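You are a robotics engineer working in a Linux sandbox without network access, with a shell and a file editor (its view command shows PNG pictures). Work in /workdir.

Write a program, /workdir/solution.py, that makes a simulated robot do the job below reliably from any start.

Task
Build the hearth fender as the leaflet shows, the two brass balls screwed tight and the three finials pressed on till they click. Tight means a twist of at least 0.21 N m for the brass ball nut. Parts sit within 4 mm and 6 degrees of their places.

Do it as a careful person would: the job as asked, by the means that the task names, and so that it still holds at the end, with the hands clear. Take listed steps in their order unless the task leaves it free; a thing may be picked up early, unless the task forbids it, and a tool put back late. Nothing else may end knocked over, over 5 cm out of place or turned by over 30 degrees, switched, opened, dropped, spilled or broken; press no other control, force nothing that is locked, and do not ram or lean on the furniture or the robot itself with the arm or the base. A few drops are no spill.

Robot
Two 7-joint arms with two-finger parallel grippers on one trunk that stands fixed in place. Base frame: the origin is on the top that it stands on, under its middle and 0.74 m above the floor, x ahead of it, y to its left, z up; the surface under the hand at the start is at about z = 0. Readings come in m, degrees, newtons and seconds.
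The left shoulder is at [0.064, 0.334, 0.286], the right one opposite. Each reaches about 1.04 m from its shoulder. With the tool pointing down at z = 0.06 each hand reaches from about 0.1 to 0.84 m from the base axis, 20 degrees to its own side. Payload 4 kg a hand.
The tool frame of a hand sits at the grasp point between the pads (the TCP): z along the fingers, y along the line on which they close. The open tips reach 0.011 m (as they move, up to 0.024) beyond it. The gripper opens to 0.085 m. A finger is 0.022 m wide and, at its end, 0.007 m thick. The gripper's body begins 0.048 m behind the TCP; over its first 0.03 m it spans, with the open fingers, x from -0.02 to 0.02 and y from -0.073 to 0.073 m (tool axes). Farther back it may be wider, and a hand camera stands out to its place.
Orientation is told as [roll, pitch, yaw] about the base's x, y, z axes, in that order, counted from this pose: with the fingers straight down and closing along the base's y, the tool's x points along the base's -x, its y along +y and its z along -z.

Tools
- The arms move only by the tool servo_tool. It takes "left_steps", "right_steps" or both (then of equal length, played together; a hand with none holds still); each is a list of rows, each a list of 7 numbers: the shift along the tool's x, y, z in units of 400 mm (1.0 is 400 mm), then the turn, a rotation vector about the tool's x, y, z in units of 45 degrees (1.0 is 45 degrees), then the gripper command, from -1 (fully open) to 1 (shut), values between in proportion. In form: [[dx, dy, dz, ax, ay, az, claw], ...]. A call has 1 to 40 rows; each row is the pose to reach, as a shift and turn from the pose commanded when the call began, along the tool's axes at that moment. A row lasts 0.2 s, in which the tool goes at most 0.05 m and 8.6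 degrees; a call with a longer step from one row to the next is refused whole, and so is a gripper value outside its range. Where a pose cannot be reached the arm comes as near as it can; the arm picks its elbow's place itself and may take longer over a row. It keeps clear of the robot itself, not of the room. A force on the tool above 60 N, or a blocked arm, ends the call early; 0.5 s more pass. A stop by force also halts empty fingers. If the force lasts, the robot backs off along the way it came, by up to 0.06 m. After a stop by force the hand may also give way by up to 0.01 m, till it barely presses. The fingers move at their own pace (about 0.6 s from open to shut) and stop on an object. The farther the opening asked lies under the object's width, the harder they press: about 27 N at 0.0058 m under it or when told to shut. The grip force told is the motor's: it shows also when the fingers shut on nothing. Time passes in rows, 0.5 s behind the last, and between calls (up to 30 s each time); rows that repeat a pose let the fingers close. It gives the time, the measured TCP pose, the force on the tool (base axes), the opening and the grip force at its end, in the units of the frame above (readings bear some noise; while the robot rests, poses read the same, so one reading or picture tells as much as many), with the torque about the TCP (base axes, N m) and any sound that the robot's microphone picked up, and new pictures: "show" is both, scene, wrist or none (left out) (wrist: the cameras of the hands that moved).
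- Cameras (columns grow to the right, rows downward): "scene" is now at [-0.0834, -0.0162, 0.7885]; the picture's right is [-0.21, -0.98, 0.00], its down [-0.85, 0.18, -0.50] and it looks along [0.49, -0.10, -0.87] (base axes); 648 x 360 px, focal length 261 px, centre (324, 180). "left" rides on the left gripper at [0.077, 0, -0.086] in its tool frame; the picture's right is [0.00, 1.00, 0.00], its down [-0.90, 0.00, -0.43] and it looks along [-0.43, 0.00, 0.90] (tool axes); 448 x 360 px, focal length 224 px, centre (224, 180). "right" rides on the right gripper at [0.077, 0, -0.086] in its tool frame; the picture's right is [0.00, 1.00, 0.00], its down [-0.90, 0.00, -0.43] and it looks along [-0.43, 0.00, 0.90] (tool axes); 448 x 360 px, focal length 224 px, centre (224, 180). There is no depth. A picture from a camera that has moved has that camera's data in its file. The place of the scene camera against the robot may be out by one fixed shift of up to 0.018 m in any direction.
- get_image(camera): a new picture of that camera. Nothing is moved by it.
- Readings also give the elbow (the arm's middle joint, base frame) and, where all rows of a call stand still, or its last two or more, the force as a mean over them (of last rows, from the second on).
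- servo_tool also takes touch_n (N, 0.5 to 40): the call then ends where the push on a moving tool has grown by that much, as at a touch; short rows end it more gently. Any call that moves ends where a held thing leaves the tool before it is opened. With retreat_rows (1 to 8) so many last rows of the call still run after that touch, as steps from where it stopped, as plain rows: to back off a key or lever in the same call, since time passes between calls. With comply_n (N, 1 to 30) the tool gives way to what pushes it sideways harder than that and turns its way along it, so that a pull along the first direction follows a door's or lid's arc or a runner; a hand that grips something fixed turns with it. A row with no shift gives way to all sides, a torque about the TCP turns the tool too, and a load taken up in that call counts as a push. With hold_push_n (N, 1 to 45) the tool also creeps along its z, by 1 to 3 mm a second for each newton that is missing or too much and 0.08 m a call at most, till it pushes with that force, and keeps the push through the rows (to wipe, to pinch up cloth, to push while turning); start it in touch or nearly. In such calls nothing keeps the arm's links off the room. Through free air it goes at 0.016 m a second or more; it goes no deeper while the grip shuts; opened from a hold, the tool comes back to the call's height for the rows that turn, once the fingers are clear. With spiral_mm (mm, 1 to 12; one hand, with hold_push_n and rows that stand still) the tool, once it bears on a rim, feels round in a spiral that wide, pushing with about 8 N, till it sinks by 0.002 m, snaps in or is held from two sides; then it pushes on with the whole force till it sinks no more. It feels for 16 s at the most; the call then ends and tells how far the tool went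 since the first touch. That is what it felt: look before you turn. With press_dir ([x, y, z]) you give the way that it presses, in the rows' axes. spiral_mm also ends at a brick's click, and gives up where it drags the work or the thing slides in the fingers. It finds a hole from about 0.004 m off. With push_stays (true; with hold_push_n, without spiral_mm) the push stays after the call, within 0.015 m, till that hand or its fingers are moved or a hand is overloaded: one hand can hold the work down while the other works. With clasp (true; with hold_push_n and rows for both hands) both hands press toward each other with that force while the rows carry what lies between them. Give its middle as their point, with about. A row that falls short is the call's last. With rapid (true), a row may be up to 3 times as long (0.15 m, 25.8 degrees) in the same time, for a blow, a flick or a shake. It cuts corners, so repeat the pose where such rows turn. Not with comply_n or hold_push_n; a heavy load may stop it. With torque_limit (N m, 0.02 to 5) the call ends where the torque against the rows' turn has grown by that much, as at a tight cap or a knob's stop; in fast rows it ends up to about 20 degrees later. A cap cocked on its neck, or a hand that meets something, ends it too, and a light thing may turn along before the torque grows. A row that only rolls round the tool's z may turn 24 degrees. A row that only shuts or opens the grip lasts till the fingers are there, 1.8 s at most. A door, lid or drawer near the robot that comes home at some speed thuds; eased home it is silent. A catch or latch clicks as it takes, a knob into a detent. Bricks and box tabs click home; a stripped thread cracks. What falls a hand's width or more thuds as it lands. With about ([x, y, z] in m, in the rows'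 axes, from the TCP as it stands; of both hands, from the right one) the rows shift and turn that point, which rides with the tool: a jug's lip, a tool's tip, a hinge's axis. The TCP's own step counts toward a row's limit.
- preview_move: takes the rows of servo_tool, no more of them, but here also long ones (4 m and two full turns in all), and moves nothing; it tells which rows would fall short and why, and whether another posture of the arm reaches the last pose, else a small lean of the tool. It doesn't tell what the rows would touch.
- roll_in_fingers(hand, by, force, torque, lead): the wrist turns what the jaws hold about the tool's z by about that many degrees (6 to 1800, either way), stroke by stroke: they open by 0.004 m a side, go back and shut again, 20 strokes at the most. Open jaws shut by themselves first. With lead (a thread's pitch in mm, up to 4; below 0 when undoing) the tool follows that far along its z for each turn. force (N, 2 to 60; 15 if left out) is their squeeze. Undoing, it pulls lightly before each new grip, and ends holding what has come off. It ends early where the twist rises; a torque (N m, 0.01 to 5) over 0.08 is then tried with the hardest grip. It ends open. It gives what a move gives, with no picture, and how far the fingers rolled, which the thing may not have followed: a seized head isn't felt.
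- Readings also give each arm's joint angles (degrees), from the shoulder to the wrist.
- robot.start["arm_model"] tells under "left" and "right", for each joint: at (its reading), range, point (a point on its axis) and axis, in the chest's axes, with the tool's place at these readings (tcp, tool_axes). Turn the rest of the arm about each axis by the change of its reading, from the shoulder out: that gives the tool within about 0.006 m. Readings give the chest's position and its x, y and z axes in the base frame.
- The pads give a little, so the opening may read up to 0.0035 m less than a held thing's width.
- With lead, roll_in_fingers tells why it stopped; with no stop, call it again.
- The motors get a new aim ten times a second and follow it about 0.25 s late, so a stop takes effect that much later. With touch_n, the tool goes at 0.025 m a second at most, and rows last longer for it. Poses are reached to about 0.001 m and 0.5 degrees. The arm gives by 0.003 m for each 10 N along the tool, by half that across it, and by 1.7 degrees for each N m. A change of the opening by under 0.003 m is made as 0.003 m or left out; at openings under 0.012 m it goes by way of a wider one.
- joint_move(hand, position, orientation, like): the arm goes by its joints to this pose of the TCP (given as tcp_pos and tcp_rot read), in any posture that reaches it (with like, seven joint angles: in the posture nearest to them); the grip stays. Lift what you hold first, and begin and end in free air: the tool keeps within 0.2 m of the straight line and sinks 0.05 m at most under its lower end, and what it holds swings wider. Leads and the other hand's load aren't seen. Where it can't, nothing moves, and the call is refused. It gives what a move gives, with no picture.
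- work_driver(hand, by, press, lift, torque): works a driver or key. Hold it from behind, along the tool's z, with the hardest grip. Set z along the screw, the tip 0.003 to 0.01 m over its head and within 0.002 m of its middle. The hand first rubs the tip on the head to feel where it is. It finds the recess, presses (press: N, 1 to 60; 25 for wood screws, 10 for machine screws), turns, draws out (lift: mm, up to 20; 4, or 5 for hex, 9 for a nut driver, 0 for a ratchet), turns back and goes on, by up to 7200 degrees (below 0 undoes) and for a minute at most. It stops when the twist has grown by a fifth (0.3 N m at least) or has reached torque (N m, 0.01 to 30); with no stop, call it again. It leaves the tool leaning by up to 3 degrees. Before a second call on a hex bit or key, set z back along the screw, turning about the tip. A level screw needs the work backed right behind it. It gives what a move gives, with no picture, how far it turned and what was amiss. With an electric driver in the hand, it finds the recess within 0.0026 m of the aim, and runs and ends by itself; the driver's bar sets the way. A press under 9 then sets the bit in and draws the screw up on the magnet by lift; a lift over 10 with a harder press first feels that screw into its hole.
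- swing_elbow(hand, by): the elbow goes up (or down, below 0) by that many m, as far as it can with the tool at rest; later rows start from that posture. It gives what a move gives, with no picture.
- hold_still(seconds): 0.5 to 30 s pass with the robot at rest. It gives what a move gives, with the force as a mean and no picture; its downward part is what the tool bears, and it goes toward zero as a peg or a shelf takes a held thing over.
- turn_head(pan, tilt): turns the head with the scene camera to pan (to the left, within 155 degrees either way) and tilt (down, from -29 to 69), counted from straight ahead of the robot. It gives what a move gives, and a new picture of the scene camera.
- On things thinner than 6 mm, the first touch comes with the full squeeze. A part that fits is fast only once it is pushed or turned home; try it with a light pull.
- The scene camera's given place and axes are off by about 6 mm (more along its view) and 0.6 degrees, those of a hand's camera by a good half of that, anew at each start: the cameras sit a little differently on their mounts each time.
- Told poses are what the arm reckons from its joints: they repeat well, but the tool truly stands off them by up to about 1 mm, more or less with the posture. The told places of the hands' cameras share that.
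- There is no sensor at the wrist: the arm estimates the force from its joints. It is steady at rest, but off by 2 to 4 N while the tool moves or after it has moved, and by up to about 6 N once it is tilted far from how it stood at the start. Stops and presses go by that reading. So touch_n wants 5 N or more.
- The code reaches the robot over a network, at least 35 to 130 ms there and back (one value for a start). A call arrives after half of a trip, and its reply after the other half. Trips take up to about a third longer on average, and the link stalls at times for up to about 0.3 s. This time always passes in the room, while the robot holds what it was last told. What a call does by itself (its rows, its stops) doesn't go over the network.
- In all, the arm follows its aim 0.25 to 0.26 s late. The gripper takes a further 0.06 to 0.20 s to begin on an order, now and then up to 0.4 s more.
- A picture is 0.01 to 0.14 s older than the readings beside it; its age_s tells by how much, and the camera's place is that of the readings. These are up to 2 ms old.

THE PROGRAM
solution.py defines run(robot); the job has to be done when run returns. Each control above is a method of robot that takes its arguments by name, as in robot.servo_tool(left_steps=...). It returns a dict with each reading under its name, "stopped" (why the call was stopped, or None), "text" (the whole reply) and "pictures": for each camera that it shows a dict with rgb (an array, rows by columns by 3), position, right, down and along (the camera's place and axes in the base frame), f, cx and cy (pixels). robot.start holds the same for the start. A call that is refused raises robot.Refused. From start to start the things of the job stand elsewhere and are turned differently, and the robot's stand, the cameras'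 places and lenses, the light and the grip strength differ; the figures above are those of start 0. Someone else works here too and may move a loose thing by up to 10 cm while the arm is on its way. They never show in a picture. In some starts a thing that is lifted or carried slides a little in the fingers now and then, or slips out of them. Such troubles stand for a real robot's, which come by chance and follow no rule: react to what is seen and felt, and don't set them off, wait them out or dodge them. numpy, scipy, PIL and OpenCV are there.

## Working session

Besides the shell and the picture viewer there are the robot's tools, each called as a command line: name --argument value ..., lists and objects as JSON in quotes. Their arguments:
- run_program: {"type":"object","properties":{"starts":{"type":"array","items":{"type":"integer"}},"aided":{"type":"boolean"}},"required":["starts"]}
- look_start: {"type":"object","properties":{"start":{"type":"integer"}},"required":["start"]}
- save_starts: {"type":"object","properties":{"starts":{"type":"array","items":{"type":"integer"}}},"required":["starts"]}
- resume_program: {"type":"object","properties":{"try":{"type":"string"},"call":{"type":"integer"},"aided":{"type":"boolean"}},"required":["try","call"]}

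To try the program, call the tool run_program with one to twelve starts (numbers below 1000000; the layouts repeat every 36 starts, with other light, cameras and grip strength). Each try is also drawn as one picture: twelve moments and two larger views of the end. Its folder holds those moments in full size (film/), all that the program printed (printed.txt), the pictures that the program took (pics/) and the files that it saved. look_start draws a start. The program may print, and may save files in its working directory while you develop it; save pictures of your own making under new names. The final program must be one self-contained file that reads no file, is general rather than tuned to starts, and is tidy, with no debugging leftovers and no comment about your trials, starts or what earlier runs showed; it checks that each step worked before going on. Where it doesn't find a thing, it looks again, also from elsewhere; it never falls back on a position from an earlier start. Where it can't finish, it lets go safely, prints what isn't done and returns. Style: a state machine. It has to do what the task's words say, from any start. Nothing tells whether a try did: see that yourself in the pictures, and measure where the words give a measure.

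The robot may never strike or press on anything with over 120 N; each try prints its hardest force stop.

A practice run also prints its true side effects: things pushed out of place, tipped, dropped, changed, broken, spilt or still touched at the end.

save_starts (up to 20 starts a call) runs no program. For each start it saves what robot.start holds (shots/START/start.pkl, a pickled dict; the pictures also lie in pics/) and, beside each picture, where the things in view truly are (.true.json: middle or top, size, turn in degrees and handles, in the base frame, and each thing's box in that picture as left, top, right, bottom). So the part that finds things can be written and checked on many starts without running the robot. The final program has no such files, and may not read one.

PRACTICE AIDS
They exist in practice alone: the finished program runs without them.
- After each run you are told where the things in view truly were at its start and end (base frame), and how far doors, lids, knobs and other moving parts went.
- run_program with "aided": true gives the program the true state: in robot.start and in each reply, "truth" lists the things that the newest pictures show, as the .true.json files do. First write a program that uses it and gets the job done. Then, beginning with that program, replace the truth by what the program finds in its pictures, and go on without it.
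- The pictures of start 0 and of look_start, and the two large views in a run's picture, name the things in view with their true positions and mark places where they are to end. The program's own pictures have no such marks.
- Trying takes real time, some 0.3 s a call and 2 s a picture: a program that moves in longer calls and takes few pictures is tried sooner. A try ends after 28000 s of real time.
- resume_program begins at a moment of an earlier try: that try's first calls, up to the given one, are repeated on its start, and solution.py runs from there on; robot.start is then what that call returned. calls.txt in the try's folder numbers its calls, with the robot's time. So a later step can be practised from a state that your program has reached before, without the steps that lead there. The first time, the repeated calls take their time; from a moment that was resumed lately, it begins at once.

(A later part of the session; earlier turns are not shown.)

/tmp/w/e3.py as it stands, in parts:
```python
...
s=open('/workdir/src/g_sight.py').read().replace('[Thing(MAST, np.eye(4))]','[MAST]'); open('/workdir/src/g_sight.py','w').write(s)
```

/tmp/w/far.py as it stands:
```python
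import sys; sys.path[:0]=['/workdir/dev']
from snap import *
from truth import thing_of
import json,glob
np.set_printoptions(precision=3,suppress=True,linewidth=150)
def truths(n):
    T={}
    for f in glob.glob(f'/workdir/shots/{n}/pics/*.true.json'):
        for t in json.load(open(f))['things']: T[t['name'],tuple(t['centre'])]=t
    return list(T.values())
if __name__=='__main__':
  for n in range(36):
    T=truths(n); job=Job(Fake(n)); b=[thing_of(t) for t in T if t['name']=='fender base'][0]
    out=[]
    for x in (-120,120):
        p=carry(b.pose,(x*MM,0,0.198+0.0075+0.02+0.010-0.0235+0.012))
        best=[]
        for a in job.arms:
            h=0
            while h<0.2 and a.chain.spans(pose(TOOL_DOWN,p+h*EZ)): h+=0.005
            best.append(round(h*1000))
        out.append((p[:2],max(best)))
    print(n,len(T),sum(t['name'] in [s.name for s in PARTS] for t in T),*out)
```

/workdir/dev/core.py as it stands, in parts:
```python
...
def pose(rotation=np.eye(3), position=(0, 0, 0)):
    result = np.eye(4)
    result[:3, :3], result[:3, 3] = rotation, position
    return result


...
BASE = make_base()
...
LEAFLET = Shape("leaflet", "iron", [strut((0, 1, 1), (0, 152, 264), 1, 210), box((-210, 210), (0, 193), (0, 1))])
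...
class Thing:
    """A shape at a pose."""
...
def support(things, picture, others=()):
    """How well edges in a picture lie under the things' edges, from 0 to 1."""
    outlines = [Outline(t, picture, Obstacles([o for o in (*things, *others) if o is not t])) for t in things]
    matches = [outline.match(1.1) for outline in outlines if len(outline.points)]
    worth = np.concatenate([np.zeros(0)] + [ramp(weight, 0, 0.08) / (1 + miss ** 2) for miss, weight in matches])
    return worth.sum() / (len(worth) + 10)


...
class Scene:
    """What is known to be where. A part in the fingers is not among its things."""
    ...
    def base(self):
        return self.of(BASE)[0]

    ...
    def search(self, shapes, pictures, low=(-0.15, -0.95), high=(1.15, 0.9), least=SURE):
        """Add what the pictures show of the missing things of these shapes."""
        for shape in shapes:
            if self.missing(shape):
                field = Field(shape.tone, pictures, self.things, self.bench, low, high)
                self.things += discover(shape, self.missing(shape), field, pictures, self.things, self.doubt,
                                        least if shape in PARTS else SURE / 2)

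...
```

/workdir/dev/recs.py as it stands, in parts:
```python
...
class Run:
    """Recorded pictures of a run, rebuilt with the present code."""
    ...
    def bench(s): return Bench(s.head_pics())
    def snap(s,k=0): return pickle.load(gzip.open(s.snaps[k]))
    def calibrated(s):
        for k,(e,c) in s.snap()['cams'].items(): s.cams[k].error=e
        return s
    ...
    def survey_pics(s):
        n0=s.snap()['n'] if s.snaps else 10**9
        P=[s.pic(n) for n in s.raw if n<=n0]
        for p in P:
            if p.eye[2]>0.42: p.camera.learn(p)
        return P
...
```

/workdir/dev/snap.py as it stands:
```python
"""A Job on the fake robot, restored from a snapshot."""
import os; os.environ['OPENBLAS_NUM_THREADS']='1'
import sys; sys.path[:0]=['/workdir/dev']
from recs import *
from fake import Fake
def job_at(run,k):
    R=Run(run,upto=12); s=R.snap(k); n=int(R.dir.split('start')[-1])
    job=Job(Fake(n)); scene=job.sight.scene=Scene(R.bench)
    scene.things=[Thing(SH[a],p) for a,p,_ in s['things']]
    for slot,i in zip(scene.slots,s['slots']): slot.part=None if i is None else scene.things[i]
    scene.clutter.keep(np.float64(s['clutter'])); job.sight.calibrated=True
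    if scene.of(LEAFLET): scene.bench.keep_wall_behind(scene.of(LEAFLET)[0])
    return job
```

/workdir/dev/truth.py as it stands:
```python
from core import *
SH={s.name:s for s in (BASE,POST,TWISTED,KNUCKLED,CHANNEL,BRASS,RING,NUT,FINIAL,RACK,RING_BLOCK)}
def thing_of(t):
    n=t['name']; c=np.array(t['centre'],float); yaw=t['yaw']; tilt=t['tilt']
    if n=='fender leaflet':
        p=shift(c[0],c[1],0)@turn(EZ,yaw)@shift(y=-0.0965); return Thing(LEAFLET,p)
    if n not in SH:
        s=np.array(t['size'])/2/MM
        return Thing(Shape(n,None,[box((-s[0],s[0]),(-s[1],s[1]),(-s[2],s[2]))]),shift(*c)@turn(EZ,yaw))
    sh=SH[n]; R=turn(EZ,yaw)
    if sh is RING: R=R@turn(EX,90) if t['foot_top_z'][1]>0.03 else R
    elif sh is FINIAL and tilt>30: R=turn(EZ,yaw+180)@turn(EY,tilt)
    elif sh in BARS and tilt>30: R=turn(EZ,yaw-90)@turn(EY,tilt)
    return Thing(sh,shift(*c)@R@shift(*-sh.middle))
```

View /tmp/a.png

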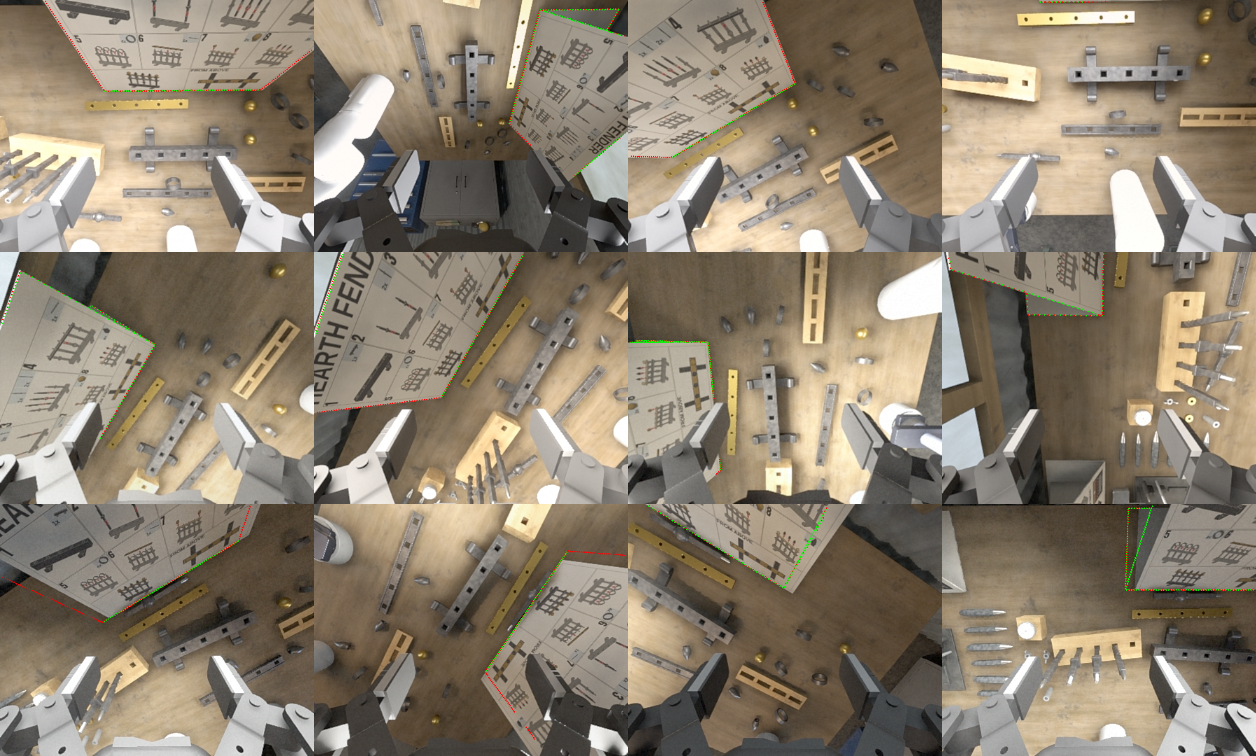

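```bash
cd /workdir && cat src/c1_pictures.py; cat /tmp/w/fa.txt /tmp/w/fb.txt | grep -c built; cat /tmp/w/fa.txt /tmp/w/fb.txt | grep -v "| The fender is built"
```

```text
# ----------------------------------------------------------------------------- pictures

def lookup(image, uv, outside=0.0):
    """Values of an image at (column, row) places of any shape."""
    flat = np.nan_to_num(uv.reshape(-1, 2)).astype(np.float32)
    padded = np.resize(flat, (-(-max(len(flat), 1) // 512), 512, 2))
    values = cv2.remap(image, padded, None, cv2.INTER_LINEAR, borderValue=(outside,) * 4)
    return values.reshape(-1, *image.shape[2:])[:len(flat)].reshape(uv.shape[:-1] + image.shape[2:])


def ramp(values, low, high):
    return np.clip((values - low) / (high - low), 0, 1)


def painted(like, polygon):
    mask = np.zeros_like(like)
    return mask if polygon is None else cv2.fillConvexPoly(mask, np.int32(np.round(polygon * 8)), 1, shift=3)


def grown(mask, pixels):
    kernel = cv2.getStructuringElement(cv2.MORPH_ELLIPSE, (2 * abs(pixels) + 1,) * 2)
    return (cv2.dilate if pixels > 0 else cv2.erode)(mask, kernel)


class Camera:
    """What is learnt about one camera: how it sits off its told place, and the bench's colour in it."""

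    def __init__(self):
        self.error = np.eye(4)
        self.samples = []

    def learn(self, picture):
        patch = np.stack(np.meshgrid(np.arange(0.08, 0.42, 0.008), np.arange(-0.3, 0.4, 0.008), 0), -1)
        uv = picture.project(patch.reshape(-1, 3))
        colours = lookup(cv2.blur(np.float32(picture.rgb), (3, 3)), uv[picture.shows(uv)])
        self.samples.append(np.log(colours + 1.0))

    def bench_colour(self):
        logs = np.vstack(self.samples)
        warmth = logs[:, 0] - logs[:, 2]
        counts, edges = np.histogram(warmth, np.arange(-0.4, 1.2, 0.01))
        usual = edges[ndimage.gaussian_filter1d(counts.astype(float), 3).argmax()]
        near = logs[np.abs(warmth - usual) < 0.1]
        return np.exp(np.median(near - near.mean(1, keepdims=True), 0)).astype(np.float32)


class Picture:
    """A picture with its camera's pose, and the robot's own parts masked out."""

    def __init__(self, data, camera, robot_parts, bench=None):
        self.camera, self.rgb, self.focal = camera, np.array(data["rgb"], np.uint8), data["f"]
        self.centre = np.array([data["cx"], data["cy"]]) - 0.5
        axes = np.column_stack([data["right"], data["down"], data["along"]])
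        self.told = pose(Rotation.from_matrix(axes).as_matrix(), data["position"])
        self.develop()
        self.clear = self.over_bench = np.ones(self.rgb.shape[:2], np.float32)
        self.clear = 1 - self.silhouette(robot_parts, 3)
        if bench is not None:
            self.over_bench = self.silhouette([bench.top])
        self.clear[[0, 1, -2, -1]] = self.clear[:, [0, 1, -2, -1]] = 0

    def develop(self):
        """Take up the camera's newest calibration."""
        self.pose = self.told @ self.camera.error
        self.eye = self.pose[:3, 3]

    def local(self, points):
        return (points - self.eye) @ self.pose[:3, :3]

    def project(self, points):
        local = self.local(points)
        return np.where(local[..., 2:] > 0.01, self.centre + self.focal * local[..., :2]
                        / np.maximum(local[..., 2:], 0.01), -1e3)

    def rays(self, uv):
        return np.concatenate([(uv - self.centre) / self.focal, np.ones_like(uv[..., :1])], -1) @ self.pose[:3, :3].T

    def shows(self, uv):
        return lookup(self.clear, uv) > 0.99

    def polygon(self, points):
        """The convex outline of some points, cut off at the lens."""
        local = self.local(points)
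        ahead, behind = local[local[:, 2] > 0.012], local[local[:, 2] <= 0.012]
        share = (ahead[:, None, 2:] - 0.012) / (ahead[:, None, 2:] - behind[:, 2:])
        local = np.vstack([ahead, (ahead[:, None] + share * (behind - ahead[:, None])).reshape(-1, 3)])
        return cv2.convexHull(np.float32(self.centre + self.focal * local[:, :2] / local[:, 2:])) if len(local) else None

    def silhouette(self, things, grow=0):
        """The pixels that the things cover, grown or shrunk by some pixels."""
        mask = np.zeros(self.clear.shape, np.uint8)
        for thing in things:
            own = np.zeros_like(mask)
            for solid in thing.shape.solids:
                own |= painted(own, self.polygon(carry(thing.pose, solid.vertices)))
            for hole in thing.shape.holes:
                near, far = (self.polygon(carry(thing.pose, rim)) for rim in hole.faces)
                own &= 1 - painted(own, near) * painted(own, far)
            mask |= own
        return np.float32(grown(mask, grow))

    def colour(self):
        """Brightness, and the excess of red and of green over the bench's hue."""
        red, green, blue = (cv2.GaussianBlur(np.float32(self.rgb), (0, 0), 0.6)
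                            / self.camera.bench_colour()).transpose(2, 0, 1)
        return np.dstack([(red + green + blue) / 3, red - blue, green - (red + blue) / 2])

    def usual(self, image, weight):
        """For each pixel the median of a three-channel image over a hand's width or two around it."""
        small, share = (cv2.resize(layer, None, fx=1 / 8, fy=1 / 8, interpolation=cv2.INTER_AREA)
                        for layer in (image * weight[..., None], np.dstack([weight] * 3)))
        filled = cv2.GaussianBlur(small, (0, 0), 3) / (cv2.GaussianBlur(share, (0, 0), 3) + 1e-6)
        small = np.where(share > 0.5, small / (share + 1e-6), filled) * (1, 200, 200) + (0, 128, 128)
        small = cv2.medianBlur(small.clip(1, 255).astype(np.uint8), 2 * int(0.013 * self.focal / self.eye[2]) + 3)
        return cv2.resize(np.float32((small + (0.5, -127.5, -127.5)) / (1, 200, 200)), weight.shape[::-1])

    def tones(self):
        """For each pixel, how much it looks like iron (or anything grey), brass, pale wood or the bare bench."""
        light = self.colour[..., 0]
        warm, yellow = (self.colour[..., k] / (light + 5) for k in (1, 2))
        plain = ramp(warm, -0.2, -0.1) * ramp(-yellow, -0.12, -0.07) * self.clear * self.over_bench
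        usual = self.usual(np.dstack([light, warm, yellow]), plain)
        pale, warm, yellow = np.log((light + 5) / (usual[..., 0] + 5)), warm - usual[..., 1], yellow - usual[..., 2]
        glare = ramp(cv2.blur(np.float32(self.rgb[..., 0]), (3, 3)), 235, 250)
        gold = ramp(yellow, 0.08, 0.13)
        sheen = ramp(pale, 0.55, 0.75) * ramp(light, 190, 210) * ramp(-warm, 0.05, 0.15)    # on either metal
        iron = ramp(-warm - 0.12 * pale.clip(-1, 0) - 0.1 * glare, 0.11, 0.22) * ramp(-yellow, -0.06, -0.02)
        # A slim thing before pale wood takes on the wood's hue, but stays dark.
        reach = int(0.012 * self.focal / self.eye[2])
        ground = grown(grown(pale, reach), -reach)
        iron = np.maximum(iron, ramp(ground - pale, 0.4, 0.65) * ramp(ground, 0.1, 0.25) * (1 - gold))
        white = glare * ramp(pale, 0.25, 0.4) * ramp(np.float32(self.rgb[..., 1]), 235, 250)
        brass = np.max([gold, white, sheen], 0)
        wood = ramp(warm.clip(0, None) / 0.25 + pale.clip(0, None) / 0.45, 0.55, 0.9) * (1 - iron) * (1 - gold)
        wood = np.maximum(wood, glare * ramp(pale, 0.15, 0.3))
        tones = {"iron": np.minimum(iron, 1 - np.maximum(glare, sheen) / 2), "brass": brass, "wood": wood,
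                 "bench": (1 - iron) * (1 - brass) * (1 - wood)}
        return {name: np.float32(image) for name, image in tones.items()}
21
017_start74 poR0 poR0 knR*5 knR0 twR0 twR1 chL*3 chR2 riR0 riR1 riR1 riL1 | NO PLAN for brass rail 28s
015_start10 poL0 poL1 knL*7 knL1 twL0 twL1 chR3 riL0 riR1 riL1 riL1 brL1 nuL1 nuR1 fiR4 fiR4 fiR4 fiR4 fiL4 fiL4 fiL4 fiL4 fiL4 fiL4 fiL4 fiL4 | Setback: the right arm finds no way up / Setback: the right arm finds no way up / Setback: the right arm finds no way up / Setback: the right arm finds no way up / Setback: the right arm finds no way up / Setback: the right arm finds no way up / Setback: the right arm finds no way up / Setback: the right arm finds no way up / NO PLAN for bud finial 249s
```

```bash
cd /workdir && cat > /tmp/w/lf2.py <<'EOF'
import os; os.environ['OPENBLAS_NUM_THREADS']='1'
import sys; sys.path[:0]=['/workdir/dev','/tmp/w']
from recs import *
import core
np.set_printoptions(precision=3,suppress=True)
ex=core.examine; tried=[]
def ex2(t,v,k,*a):
    p0=t.middle; r=ex(t,v,k,*a)
    if t.shape is LEAFLET and v: tried.append((t,r,np.mean([support([t],p,k) for p in v[:4]]),p0))
    return r
core.examine=ex2
for run in sys.argv[1:]:
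    R=Run(run,upto=110).calibrated(); P=[p for p in R.survey_pics() if p.eye[2]>0.4]; s=R.snap(0)
    old=[Thing(SH[a],p) for a,p,_ in s['things']]; tried.clear()
    sc=Scene(R.bench); sc.things=[Thing(t.shape,t.pose) for t in old if t.shape is BASE]
    sc.search([LEAFLET],P); ax=R.bench.axes; b=sc.base.middle
    out=[]
    for t,r,e,p0 in sorted(tried,key=lambda x:-x[2])[:5]:
        d=ax@(t.middle-b); out.append('%s(%.2f,%.2f) y%.0f s%.2f e%.2f'%('*' if t in sc.things else '',*d,np.degrees(np.arctan2(t.pose[:3,0]@ax[1],t.pose[:3,0]@ax[0])),r,e))
    print(run[4:],' | '.join(out),flush=True)
EOF
python3 /tmp/w/lf2.py 017_start74 020_start137 022_start171 022_start163 020_start116 020_start129 020_start108 022_start167 017_start76 017_start79 017_start83 017_start86; ps aux | grep -c "fk2.py"
```

```text
start74 (0.86,0.04) y1 s0.33 e0.41 | *(0.86,-0.25) y-179 s0.37 e0.41 | *(0.98,0.05) y-180 s0.34 e0.36 | (0.78,0.04) y1 s0.21 e0.34 | (0.97,-0.07) y89 s0.20 e0.29
start137 (0.02,0.25) y0 s0.38 e0.47 | *(-0.82,0.27) y0 s0.47 e0.45 | (-0.05,0.25) y1 s0.28 e0.43 | *(-0.81,-0.06) y90 s0.44 e0.43 | (-0.75,0.27) y0 s0.29 e0.40
start171 *(0.01,-0.27) y-180 s0.98 e0.77 | *(0.87,-0.25) y-179 s0.88 e0.65
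start163 *(-0.04,-0.27) y179 s0.96 e0.79 | (0.08,-0.19) y87 s0.06 e0.28 | (0.59,0.01) y-170 s0.10 e0.27 | (0.60,-0.05) y-178 s0.08 e0.27 | (-0.14,-0.18) y-106 s0.05 e0.25
start116 *(-0.01,-0.26) y-179 s0.45 e0.60 | (-0.17,-0.26) y-179 s0.22 e0.39 | (0.07,-0.24) y171 s0.21 e0.28 | (-0.13,-0.35) y-97 s0.20 e0.26 | (-0.09,-0.26) y-176 s0.30 e0.26
start129 *(0.10,0.32) y2 s0.74 e0.72 | (0.01,0.32) y2 s0.32 e0.49 | (-0.07,0.31) y2 s0.22 e0.41 | (-0.67,0.03) y-178 s0.17 e0.31 | (-0.78,0.32) y-0 s0.22 e0.30
start108 *(-0.07,-0.26) y178 s0.97 e0.69 | (0.90,-0.28) y-180 s0.47 e0.57 | *(0.84,-0.28) y-180 s0.55 e0.50 | (0.73,-0.28) y-180 s0.32 e0.44 | (0.82,0.01) y0 s0.30 e0.36
start167 *(-0.01,-0.29) y-180 s0.98 e0.66 | (-0.18,-0.29) y-180 s0.16 e0.44 | (0.22,-0.29) y-0 s0.09 e0.36 | (0.04,-0.23) y140 s0.04 e0.29 | (-0.14,-0.34) y-96 s0.03 e0.27
start76 *(0.03,-0.29) y-178 s0.84 e0.70 | (-0.05,-0.29) y-178 s0.43 e0.59 | (0.10,-0.28) y-178 s0.44 e0.59 | *(0.85,-0.27) y-180 s0.54 e0.54 | (0.92,-0.27) y-180 s0.45 e0.54
start79 *(0.02,-0.29) y179 s0.96 e0.68 | *(0.83,0.05) y-89 s0.33 e0.42 | (0.78,-0.27) y-179 s0.33 e0.38 | (-0.14,-0.28) y-2 s0.11 e0.35 | (0.78,0.01) y1 s0.24 e0.34
start83 *(0.01,0.30) y-0 s0.66 e0.70 | (0.11,0.30) y-0 s0.35 e0.61 | *(-0.82,0.31) y-0 s0.53 e0.55 | (-0.74,0.31) y-1 s0.35 e0.54 | (-0.89,0.31) y-0 s0.37 e0.51
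start86 *(0.08,-0.28) y177 s0.97 e0.69 | (0.55,-0.01) y-126 s0.09 e0.23 | (-0.04,-0.39) y89 s0.08 e0.22 | (0.22,-0.39) y97 s0.05 e0.22 | (0.25,-0.21) y-108 s0.05 e0.20
5
```

```bash
cd /workdir && sed -n '1,/^def agreement/p' src/c2_fitting.py; cat /tmp/w/fa.txt /tmp/w/fb.txt | cut -d' ' -f1 | tr '\n' ' '
```

```text
# ----------------------------------------------------------------------------- fitting shapes to pictures

def freedom(x, y, z, roll, pitch, yaw):
    """How far a pose may be off along and about three axes, given in mm and degrees."""
    return np.append(np.array([x, y, z]) * MM, np.radians([roll, pitch, yaw]))


ON_BENCH, ANY_WAY = freedom(20, 20, 0.02, 0.02, 0.02, 20), freedom(20, 20, 15, 15, 15, 20)
IN_HOLE, CAMERA_PLAY = freedom(2, 2, 0.3, 1, 1, 1), freedom(4, 4, 4, 0.5, 0.5, 0.5)
BLUR, SHAPE_ERROR = 0.4, 0.3 * MM      # by so many pixels and so much an outline may be off on all sides


def within(polygon, uv):
    """Which places lie in a convex polygon."""
    sides = np.roll(polygon, -1, 0) - polygon
    offsets = uv[:, None] - polygon
    turns = sides[:, 0] * offsets[..., 1] - sides[:, 1] * offsets[..., 0]
    return (turns >= 0).all(1) | (turns <= 0).all(1)


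class Outline:
    """Points on the edges of a thing that a picture should show, with their outward normals in it."""

    def __init__(self, thing, picture, screens, most=350):
        self.thing, self.picture = thing, picture
        shape, ends, inward, owner, on_hull = thing.shape, [], [], [], []
        openings = []

        def add(points, pairs, sign, index, hull):
            for pair in pairs:
                ends.append(points[list(pair)])
                inward.append((*points.mean(0), sign))
                owner.append(index)
                on_hull.append(hull)

        for index, solid in enumerate(shape.solids):
            points = carry(thing.pose, solid.vertices)
            if picture.local(points)[:, 2].min() > 0.015:
                hull = cv2.convexHull(np.float32(picture.project(points)), returnPoints=False).ravel()
                pairs = list(zip(hull, np.roll(hull, -1)))
                add(points, pairs, 1, index, True)
                taken = {frozenset(pair) for pair in pairs}
                add(points, [pair for pair in solid.creases if frozenset(pair) not in taken], 1, -1, False)
        for solid in shape.holes + shape.pits:
            rims = sorted((carry(thing.pose, face) for face in solid.faces),
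                          key=lambda rim: np.linalg.norm(rim.mean(0) - picture.eye))
            if picture.local(np.vstack(rims))[:, 2].min() > 0.015:
                pairs = [(k - 1, k) for k in range(len(rims[0]))]
                add(rims[0], pairs, -1, 0, solid in shape.holes)
                if solid in shape.holes:
                    add(rims[1], pairs, -1, -2, True)
                    openings.append([picture.project(rim) for rim in rims])
        self.points, self.normals, self.outer = np.zeros((0, 3)), np.zeros((0, 2)), np.zeros(0, bool)
        if ends:
            self.sample(np.array(ends), np.array(inward), np.array(owner), np.array(on_hull), openings, screens, most)

    def sample(self, ends, inward, owner, on_hull, openings, screens, most):
        picture, thing = self.picture, self.thing
        uv, depth = picture.project(ends), picture.local(ends)[..., 2]
        lengths = np.linalg.norm(uv[:, 1] - uv[:, 0], axis=1) + 1e-9
        total = np.cumsum(lengths)
        marks = np.arange(0.3, total[-1], max(1.5, total[-1] / (4 * most)))
        edge = np.searchsorted(total, marks)
        share = (1 - (total[edge] - marks) / lengths[edge])[:, None]
        place = uv[edge, 0] + share * (uv[edge, 1] - uv[edge, 0])
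        share = share * depth[edge, :1] / (share * depth[edge, :1] + (1 - share) * depth[edge, 1:])
        points = ends[edge, 0] + share * (ends[edge, 1] - ends[edge, 0])
        normals = unit((uv[edge, 1] - uv[edge, 0])[:, ::-1] * (1, -1))
        away = np.sum(normals * (place - picture.project(inward[edge, :3])), 1)
        normals *= (np.where(away < 0, -1, 1) * inward[edge, 3])[:, None]
        owner, beyond = owner[edge], place + 1.3 * normals
        through = np.zeros(len(place), bool)
        for near, far in openings:
            through |= within(near, beyond) & within(far, beyond)
        outer = on_hull[edge] & ((lookup(picture.silhouette([thing]), beyond + 0.5 * normals) < 0.5) | through)
        own = Obstacles([thing]).hides(picture.eye, points)
        own[owner.clip(0, None), np.arange(len(owner))] &= owner == -1
        joint = np.array([s.round for s in thing.shape.solids])[owner.clip(0, None)] & (inward[edge, 3] > 0)
        keep = outer | ~(own.any(0) | (owner == -2) | joint)
        wanted = max(1, (keep & outer).sum())
        keep &= picture.shows(place)
        keep[keep] = ~screens.hides(picture.eye, points[keep], MM).any(0)
        self.in_sight = (keep & outer).sum() / wanted
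        keep = np.flatnonzero(keep)[::1 + int(keep.sum() / (1.5 * most))]
        self.points, self.normals, self.outer = carry(inverse(thing.pose), points[keep]), normals[keep], outer[keep]
        self.rims = (owner[keep, None] == np.unique(owner[keep])) & self.outer[:, None]

    def profiles(self, offsets):
        """Along each normal: how strong an edge is there, and whether it parts the thing's tone from another."""
        picture = self.picture
        uv = picture.project(carry(self.thing.pose, self.points))[:, None] + offsets[:, None] * self.normals[:, None]
        step = 0.75 * self.normals[:, None]
        before, after = lookup(picture.colour, uv - step), lookup(picture.colour, uv + step)
        light = (before + after)[..., 0].mean(1, keepdims=True) / 2 + 12
        strength = np.linalg.norm((after - before) * (1, 2, 4), axis=-1) / light * picture.shows(uv)
        inner, outer = (lookup(picture.tones[self.thing.shape.tone], uv + k * step) for k in (-2, 2))
        if self.thing.shape.tone == "iron":
            inner = np.maximum(inner, 0.6 * ramp((after - before)[..., 0] / light, 0.12, 0.3))
        return strength, inner, outer

    def match(self, window):
        """For each point how far along its normal the best edge lies, and that edge's weight."""
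        offsets = np.linspace(-2, 2, 17 + 8 * int(window / 3)) * window
        strength, inner, outer = self.profiles(offsets)
        kind = np.where(self.outer[:, None], 0.3 + 0.7 * inner * (1 - outer), 0.3)
        peak = (strength[:, 1:-1] >= strength[:, :-2]) & (strength[:, 1:-1] >= strength[:, 2:])
        worth = (kind * strength / (strength + 0.15))[:, 1:-1] * peak
        best = (worth * np.exp(-0.5 * (offsets[1:-1] / window) ** 2)).argmax(1)
        rows = np.arange(len(best))
        left, middle, right = (strength[rows, best + k] for k in range(3))
        fine = np.clip(0.5 * (right - left) / (2 * middle - left - right + 1e-9), -0.5, 0.5)
        return offsets[best + 1] + fine * (offsets[1] - offsets[0]), worth[rows, best] ** 1.5

    def slopes(self, frame):
        """How the points move along their normals when the thing shifts and turns in this frame."""
        picture, points = self.picture, carry(self.thing.pose, self.points)
        local = picture.local(points)
        sideways = np.sum(self.normals * local[:, :2], 1) / local[:, 2]
        push = np.column_stack([self.normals, -sideways]) * picture.focal / local[:, 2:]
        push = push @ picture.pose[:3, :3].T @ frame[:3, :3]
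        return np.hstack([push, np.cross(carry(inverse(frame), points), push)])


def nudge(step):
    return pose(Rotation.from_rotvec(step[3:]).as_matrix(), step[:3])


def unspun(at, like):
    """The pose of a round part, turned about its own axis to be as near as can be to another pose."""
    return aimed(at[:3, 2], like[:3, 0] + np.cross(np.cross(like[:3, 2], at[:3, 2]), like[:3, 0]), at[:3, 3])


def adjust(things, pictures, play, slop, others=(), frame=None, cameras=()):
    """Move some things as one body, and the given cameras, till the edges in the pictures agree.

    play is the freedom in the frame; slop is how far off the edges are looked for.
    """
    frame = shift(*np.mean([t.middle for t in things], 0)) if frame is None else frame
    starts, errors = [t.pose for t in things], [c.error for c in cameras]
    screens = [Obstacles([o for o in (*things, *others) if o is not t]) for t in things]
    spread_ = np.concatenate([play] + [CAMERA_PLAY] * len(cameras))
    state, normal = np.zeros(len(spread_)), np.diag(spread_ ** -2.0)
    for stage in (1, 0.5, 0.25, 0):
        outlines = [Outline(t, p, s) for p in pictures for t, s in zip(things, screens)]
        for _ in range(3):
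            normal, gradient = np.diag(spread_ ** -2.0), -state / spread_ ** 2
            for outline in (o for o in outlines if len(o.points)):
                picture = outline.picture
                scale = picture.focal / np.linalg.norm(outline.thing.middle - picture.eye)
                window = max(1.1, stage * slop * scale)
                miss, weight = outline.match(window)
                weight = weight / (1 + (miss / (0.6 * window)) ** 2) / (0.5 + 0.2 * window) ** 2
                slopes = np.hstack([outline.slopes(frame @ shift(*state[:3]))]
                                   + [-outline.slopes(picture.pose) * (c is picture.camera) for c in cameras])
                # Each solid may look a little fatter or thinner than it is; that tells nothing of its distance.
                rims = outline.rims * weight[:, None]
                pulls = slopes.T @ rims / (rims.sum(0) + (BLUR ** 2 + (SHAPE_ERROR * scale) ** 2) ** -1)
                normal += slopes.T @ (weight[:, None] * slopes) - pulls @ rims.T @ slopes
                gradient += slopes.T @ (weight * miss) - pulls @ rims.T @ miss
            state = state + np.linalg.solve(normal, gradient)
            for thing, start in zip(things, starts):
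                thing.pose = frame @ nudge(state[:6]) @ inverse(frame) @ start
            for k, (camera, error) in enumerate(zip(cameras, errors)):
                camera.error = error @ nudge(state[6 * k + 6:6 * k + 12])
            for picture in pictures:
                picture.develop()
    if len(things) == 1 and things[0].shape in ROUND:
        things[0].pose = unspun(things[0].pose, starts[0])


def agreement(thing, pictures, others=()):
020_start108 015_start1 017_start74 015_start3 017_start76 020_start113 022_start150 017_start79 020_start116 020_start117 015_start10 017_start83 015_start12 017_start88 020_start125 022_start163 022_start164 020_start129 022_start167 022_start170 022_start171 020_start136 022_start173 016_start66 022_start175 019_start68 022_start177 
```

```bash
cd /workdir && wc -l src/*.py && ls runs | tail -5 && grep -v "| The fender is built" /tmp/w/fa.txt /tmp/w/fb.txt | cut -c1-400; echo; wc -l /tmp/w/fa.txt /tmp/w/fb.txt; nproc
```

```text
    96 src/a_geometry.py
   222 src/b1_shapes.py
    94 src/b2_kinematics.py
   140 src/c1_pictures.py
   234 src/c2_fitting.py
   429 src/c3_search.py
   153 src/d_scene.py
   257 src/e_arm.py
   323 src/f_plans.py
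   266 src/g_sight.py
   473 src/h_job.py
  2687 total
022_start171
022_start173
022_start175
022_start177
022_start178
/tmp/w/fa.txt:017_start74 poR0 poR0 knR*5 knR0 twR0 twR1 chL*3 chR2 riR0 riR1 riR1 riL1 | NO PLAN for brass rail 28s
/tmp/w/fa.txt:015_start10 poL0 poL1 knL*7 knL1 twL0 twL1 chR3 riL0 riR1 riL1 riL1 brL1 nuL1 nuR1 fiR4 fiR4 fiR4 fiR4 fiL4 fiL4 fiL4 fiL4 fiL4 fiL4 fiL4 fiL4 | Setback: the right arm finds no way up / Setback: the right arm finds no way up / Setback: the right arm finds no way up / Setback: the right arm finds no way up / Setback: the right arm finds no way up / Setback: the right arm finds no way 
/tmp/w/fa.txt:015_start12 poR1 poL0 twL1 twL*5 twL0 | NO PLAN for knuckled bar 14s

  14 /tmp/w/fa.txt
  14 /tmp/w/fb.txt
  28 total
2
```

```bash
cd /workdir && cat src/a_geometry.py src/d_scene.py
```

```text
"""Builds the hearth fender of the leaflet with two arms.

The program is a state machine (class Job). It finds the parts by fitting models of them to its
pictures, plans its grips and paths against these models, and checks each step by feel and sight.
All lengths are in metres, all poses are 4 x 4 matrices in the base frame.
"""
import contextlib
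import functools
import heapq
import itertools
import warnings

import cv2
import numpy as np
from scipy import ndimage
from scipy.spatial import cKDTree
from scipy.spatial.transform import Rotation

warnings.filterwarnings("ignore", "Gimbal lock")

MM = 0.001
EX, EY, EZ = np.eye(3)


class Setback(Exception):
    """A step did not work as planned; the state machine looks again and repeats it."""


# ----------------------------------------------------------------------------- poses

def unit(v):
    v = np.asarray(v, float)
    return v / np.maximum(np.linalg.norm(v, axis=-1, keepdims=True), 1e-12)


def pose(rotation=np.eye(3), position=(0, 0, 0)):
    result = np.eye(4)
    result[:3, :3], result[:3, 3] = rotation, position
    return result


def shift(x=0.0, y=0.0, z=0.0):
    return pose(position=(x, y, z))


def turn(axis, degrees):
    return pose(Rotation.from_rotvec(np.radians(degrees) * unit(axis)).as_matrix())


def inverse(t):
    return pose(t[:3, :3].T, -t[:3, :3].T @ t[:3, 3])


def carry(t, points):
    """Points moved by a pose, or by each of a stack of poses."""
    points = np.asarray(points, float)
    if t.ndim == 2:
        return points @ t[:3, :3].T + t[:3, 3]
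    return points @ t[:, :3, :3].transpose(0, 2, 1) + t[:, None, :3, 3]


def aimed(z, x, position=(0, 0, 0)):
    """The pose with this z axis whose x axis is as near to x as can be."""
    z = unit(z)
    y = unit(np.cross(z, x))
    return pose(np.column_stack([np.cross(y, z), y, z]), position)


def heading(degrees):
    return np.array([np.cos(np.radians(degrees)), np.sin(np.radians(degrees)), 0.0])


def angle(u, v):
    return np.degrees(np.arccos(np.clip(np.sum(unit(u) * unit(v), axis=-1), -1, 1)))


def rotvec(rotation):
    return Rotation.from_matrix(rotation).as_rotvec()


def apart(a, b):
    """Distance and angle (degrees) between two poses."""
    return (np.linalg.norm(a[:3, 3] - b[:3, 3]),
            np.degrees(np.linalg.norm(rotvec(a[:3, :3].T @ b[:3, :3]))))


def between(a, b, share):
    spin = Rotation.from_rotvec(share * rotvec(a[:3, :3].T @ b[:3, :3])).as_matrix()
    return pose(a[:3, :3] @ spin, a[:3, 3] + share * (b[:3, 3] - a[:3, 3]))


def line(a, b, step, swing=8.0):
    """Poses from a (left out) to b, no more than step and swing degrees apart."""
    distance, degrees = apart(a, b)
    count = max(1, int(np.ceil(max(distance / step, degrees / swing))))
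    return [between(a, b, k / count) for k in range(1, count + 1)]
# ----------------------------------------------------------------------------- the fender and the scene

PIN_TOP = SOCKET_FLOOR + BAR_LENGTH
CHANNEL_SEAT, BRASS_SEAT = SOCKET_FLOOR + COLLAR, SOCKET_FLOOR + SHOULDER


class Slot:
    """The place of one part in the fender."""

    def __init__(self, step, shape, x, z, lowest=0.0):
        self.step, self.shape, self.part = step, shape, None
        self.at = shift(x * MM, 0, z) @ turn(EX, 90 * (shape is RING))
        self.entry = (BASE_TOP if shape in BARS else PIN_TOP) - z + lowest     # over its seat, it meets the fender here
        self.rise = PIN_TOP - z + lowest + 0.03                                # and is well clear of all of it here


def fender_slots():
    """The steps of the leaflet."""
    top = BRASS_SEAT + RAIL_THICKNESS
    return ([Slot(2, POST, x, SOCKET_FLOOR) for x in (-120, 120)]
            + [Slot(3, KNUCKLED if x == 0 else TWISTED, x, SOCKET_FLOOR) for x in (0, -60, 60)]
            + [Slot(4, CHANNEL, 0, CHANNEL_SEAT)]
            + [Slot(5, RING, x, CHANNEL_SEAT + RAIL_THICKNESS + RING_RADIUS, RING_RADIUS) for x in (-30, 30, -90, 90)]
            + [Slot(6, BRASS, 0, BRASS_SEAT)]
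            + [Slot(7, NUT, x, top) for x in (-120, 120)]
            + [Slot(8, FINIAL, x, top) for x in (0, -60, 60)])


class Scene:
    """What is known to be where. A part in the fingers is not among its things."""

    def __init__(self, bench):
        self.bench, self.things, self.clutter = bench, [], Clutter()
        self.slots, self.phantoms = fender_slots(), []

    def of(self, *shapes):
        return [thing for thing in self.things if thing.shape in shapes]

    def without(self, *things):
        return [thing for thing in self.things if thing not in things]

    @property
    def base(self):
        return self.of(BASE)[0]

    @property
    def mounted(self):
        return [slot.part for slot in self.slots if slot.part]

    @property
    def next_slots(self):
        """The open slots of the leaflet's first unfinished step."""
        open_slots = [slot for slot in self.slots if slot.part is None]
        return [slot for slot in open_slots if slot.step == open_slots[0].step]

    def loose(self, *shapes):
        return [thing for thing in self.of(*(shapes or PARTS)) if thing not in self.mounted]

    def missing(self, shape):
        return {**FIXTURES, **PARTS}[shape] - len(self.of(shape))

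    def seat(self, slot):
        return self.base.pose @ slot.at

    def is_on(self, part, slot):
        """Whether a part has been left on its way down into a slot."""
        seated = Thing(slot.shape, self.seat(slot))
        way = part.middle - seated.middle
        return (part.shape is slot.shape and np.hypot(*way[:2]) < 7 * MM and way[2] > -5 * MM
                and min(apart(seated.pose @ twin, part.pose)[1] for twin in twins(part.shape)) < 12)

    def put_fender(self, at):
        """Set the base flat on the bench at this pose, with all that is built on it."""
        self.base.pose = aimed(EZ, at[:3, 0], at[:3, 3] * (1, 1, 0))
        for slot in self.slots:
            if slot.part:
                slot.part.pose = self.seat(slot)

    def mount(self, slot, part):
        slot.part, part.pose = part, self.seat(slot)
        self.things.append(part)

    def doubt(self, thing):
        """Another job's hardware lies beyond the bar block; the bench's edge or a close look may speak against a thing."""
        doubt = 0.4 * sum(p.shape is thing.shape and np.linalg.norm(p.middle - thing.middle) < 0.012
                          for p in self.phantoms)
        doubt += 0.3 * (not self.bench.contains(thing.middle, 0.04))
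        doubt += 0.3 * (thing.shape in PARTS and np.hypot(*thing.middle[:2]) > 1.0)
        if thing.shape in ROUND and self.of(RACK):
            way = (self.of(RACK)[0].middle - self.base.middle) * (1, 1, 0)
            doubt += 0.25 * ((thing.middle - self.base.middle) @ way > way @ way)
        return doubt

    def search(self, shapes, pictures, low=(-0.15, -0.95), high=(1.15, 0.9), least=SURE):
        """Add what the pictures show of the missing things of these shapes."""
        for shape in shapes:
            if self.missing(shape):
                field = Field(shape.tone, pictures, self.things, self.bench, low, high)
                self.things += discover(shape, self.missing(shape), field, pictures, self.things, self.doubt,
                                        least if shape in PARTS else SURE / 2)

    def search_slots(self, pictures):
        """Add the missing parts that have been left in or over their slots."""
        for slot in self.next_slots:
            if self.missing(slot.shape):
                trials = [Thing(slot.shape, shift(z=z) @ self.seat(slot)) for z in np.arange(0, slot.entry + 0.01, 0.008)]
                views = best_views(trials[0], pictures, 4)
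                part = max(trials, key=lambda trial: np.subtract(*likeness(trial, views, self.things)))
                if examine(part, views, self.things) > SURE and not overlaps(part, self.loose()):
                    self.things.append(part)

    def read_rack(self, pictures):
        """Tell anew which bars stand in the block, if the pictures show that."""
        for rack in self.of(RACK):
            views = side_views(rack, pictures)
            if views:
                self.things = [thing for thing in self.things if not self.stands_in_rack(thing)]
                self.things += bars_in_rack(rack, {kind: self.missing(kind) for kind in BARS}, views, self.things)

    def stands_in_rack(self, thing):
        return thing.shape in BARS and thing.pose[2, 2] > 0.95 and any(
            rack.shape.distance(carry(inverse(rack.pose), thing.pose[None, :3, 3]))[0] < 0 for rack in self.of(RACK))

    def in_doubt(self, part):
        """Whether a part is poorly seen, lies on something or lies among unknown things."""
        if self.stands_in_rack(part):
            return False
        spheres = part.shape.spheres
        crowded = self.clutter.clearance(carry(part.pose[None], spheres[:, :3]), spheres[:, 3])[0] < 0.02
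        return crowded or part.score < (0.6 if part.shape in RAILS else 0.85) or nearest_rest(part)[1] > MM

    def sits(self, slot, pictures, benefit=-5):
        """Whether the pictures show a slot's part in its place."""
        trial, others = Thing(slot.shape, self.seat(slot)), self.without(slot.part)
        adjust([trial], pictures, freedom(2, 2, 2, 3, 3, 4 if slot.shape is RING else 1), 2.5 * MM, others)
        return (np.linalg.norm(trial.middle - slot.part.middle) < 4.5 * MM
                and angle(trial.pose[:3, 2], slot.part.pose[:3, 2]) < 6
                and fills(trial, pictures, others, benefit) and kind_of(trial, pictures, others) is slot.shape)

    def review(self, pictures):
        """Fit the known things anew where the pictures show them well, and forget those that are gone."""
        standing = [thing for thing in self.things if self.stands_in_rack(thing)]
        for thing in self.without(self.base, *self.mounted, *standing):
            views, before = best_views(thing, pictures, 4), thing.pose
            if agreement(thing, views, self.things)[1] < 1.2:
                continue
            riders = standing if thing.shape is RACK else []
            if examine(thing, views, self.things) < (SURE if thing.shape in PARTS else SURE / 2):
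                self.things = self.without(thing, *riders)
                if thing.shape in PARTS and thing.score < SURE / 2:
                    self.phantoms.append(thing)
            for bar in riders:
                bar.pose = thing.pose @ inverse(before) @ bar.pose
```

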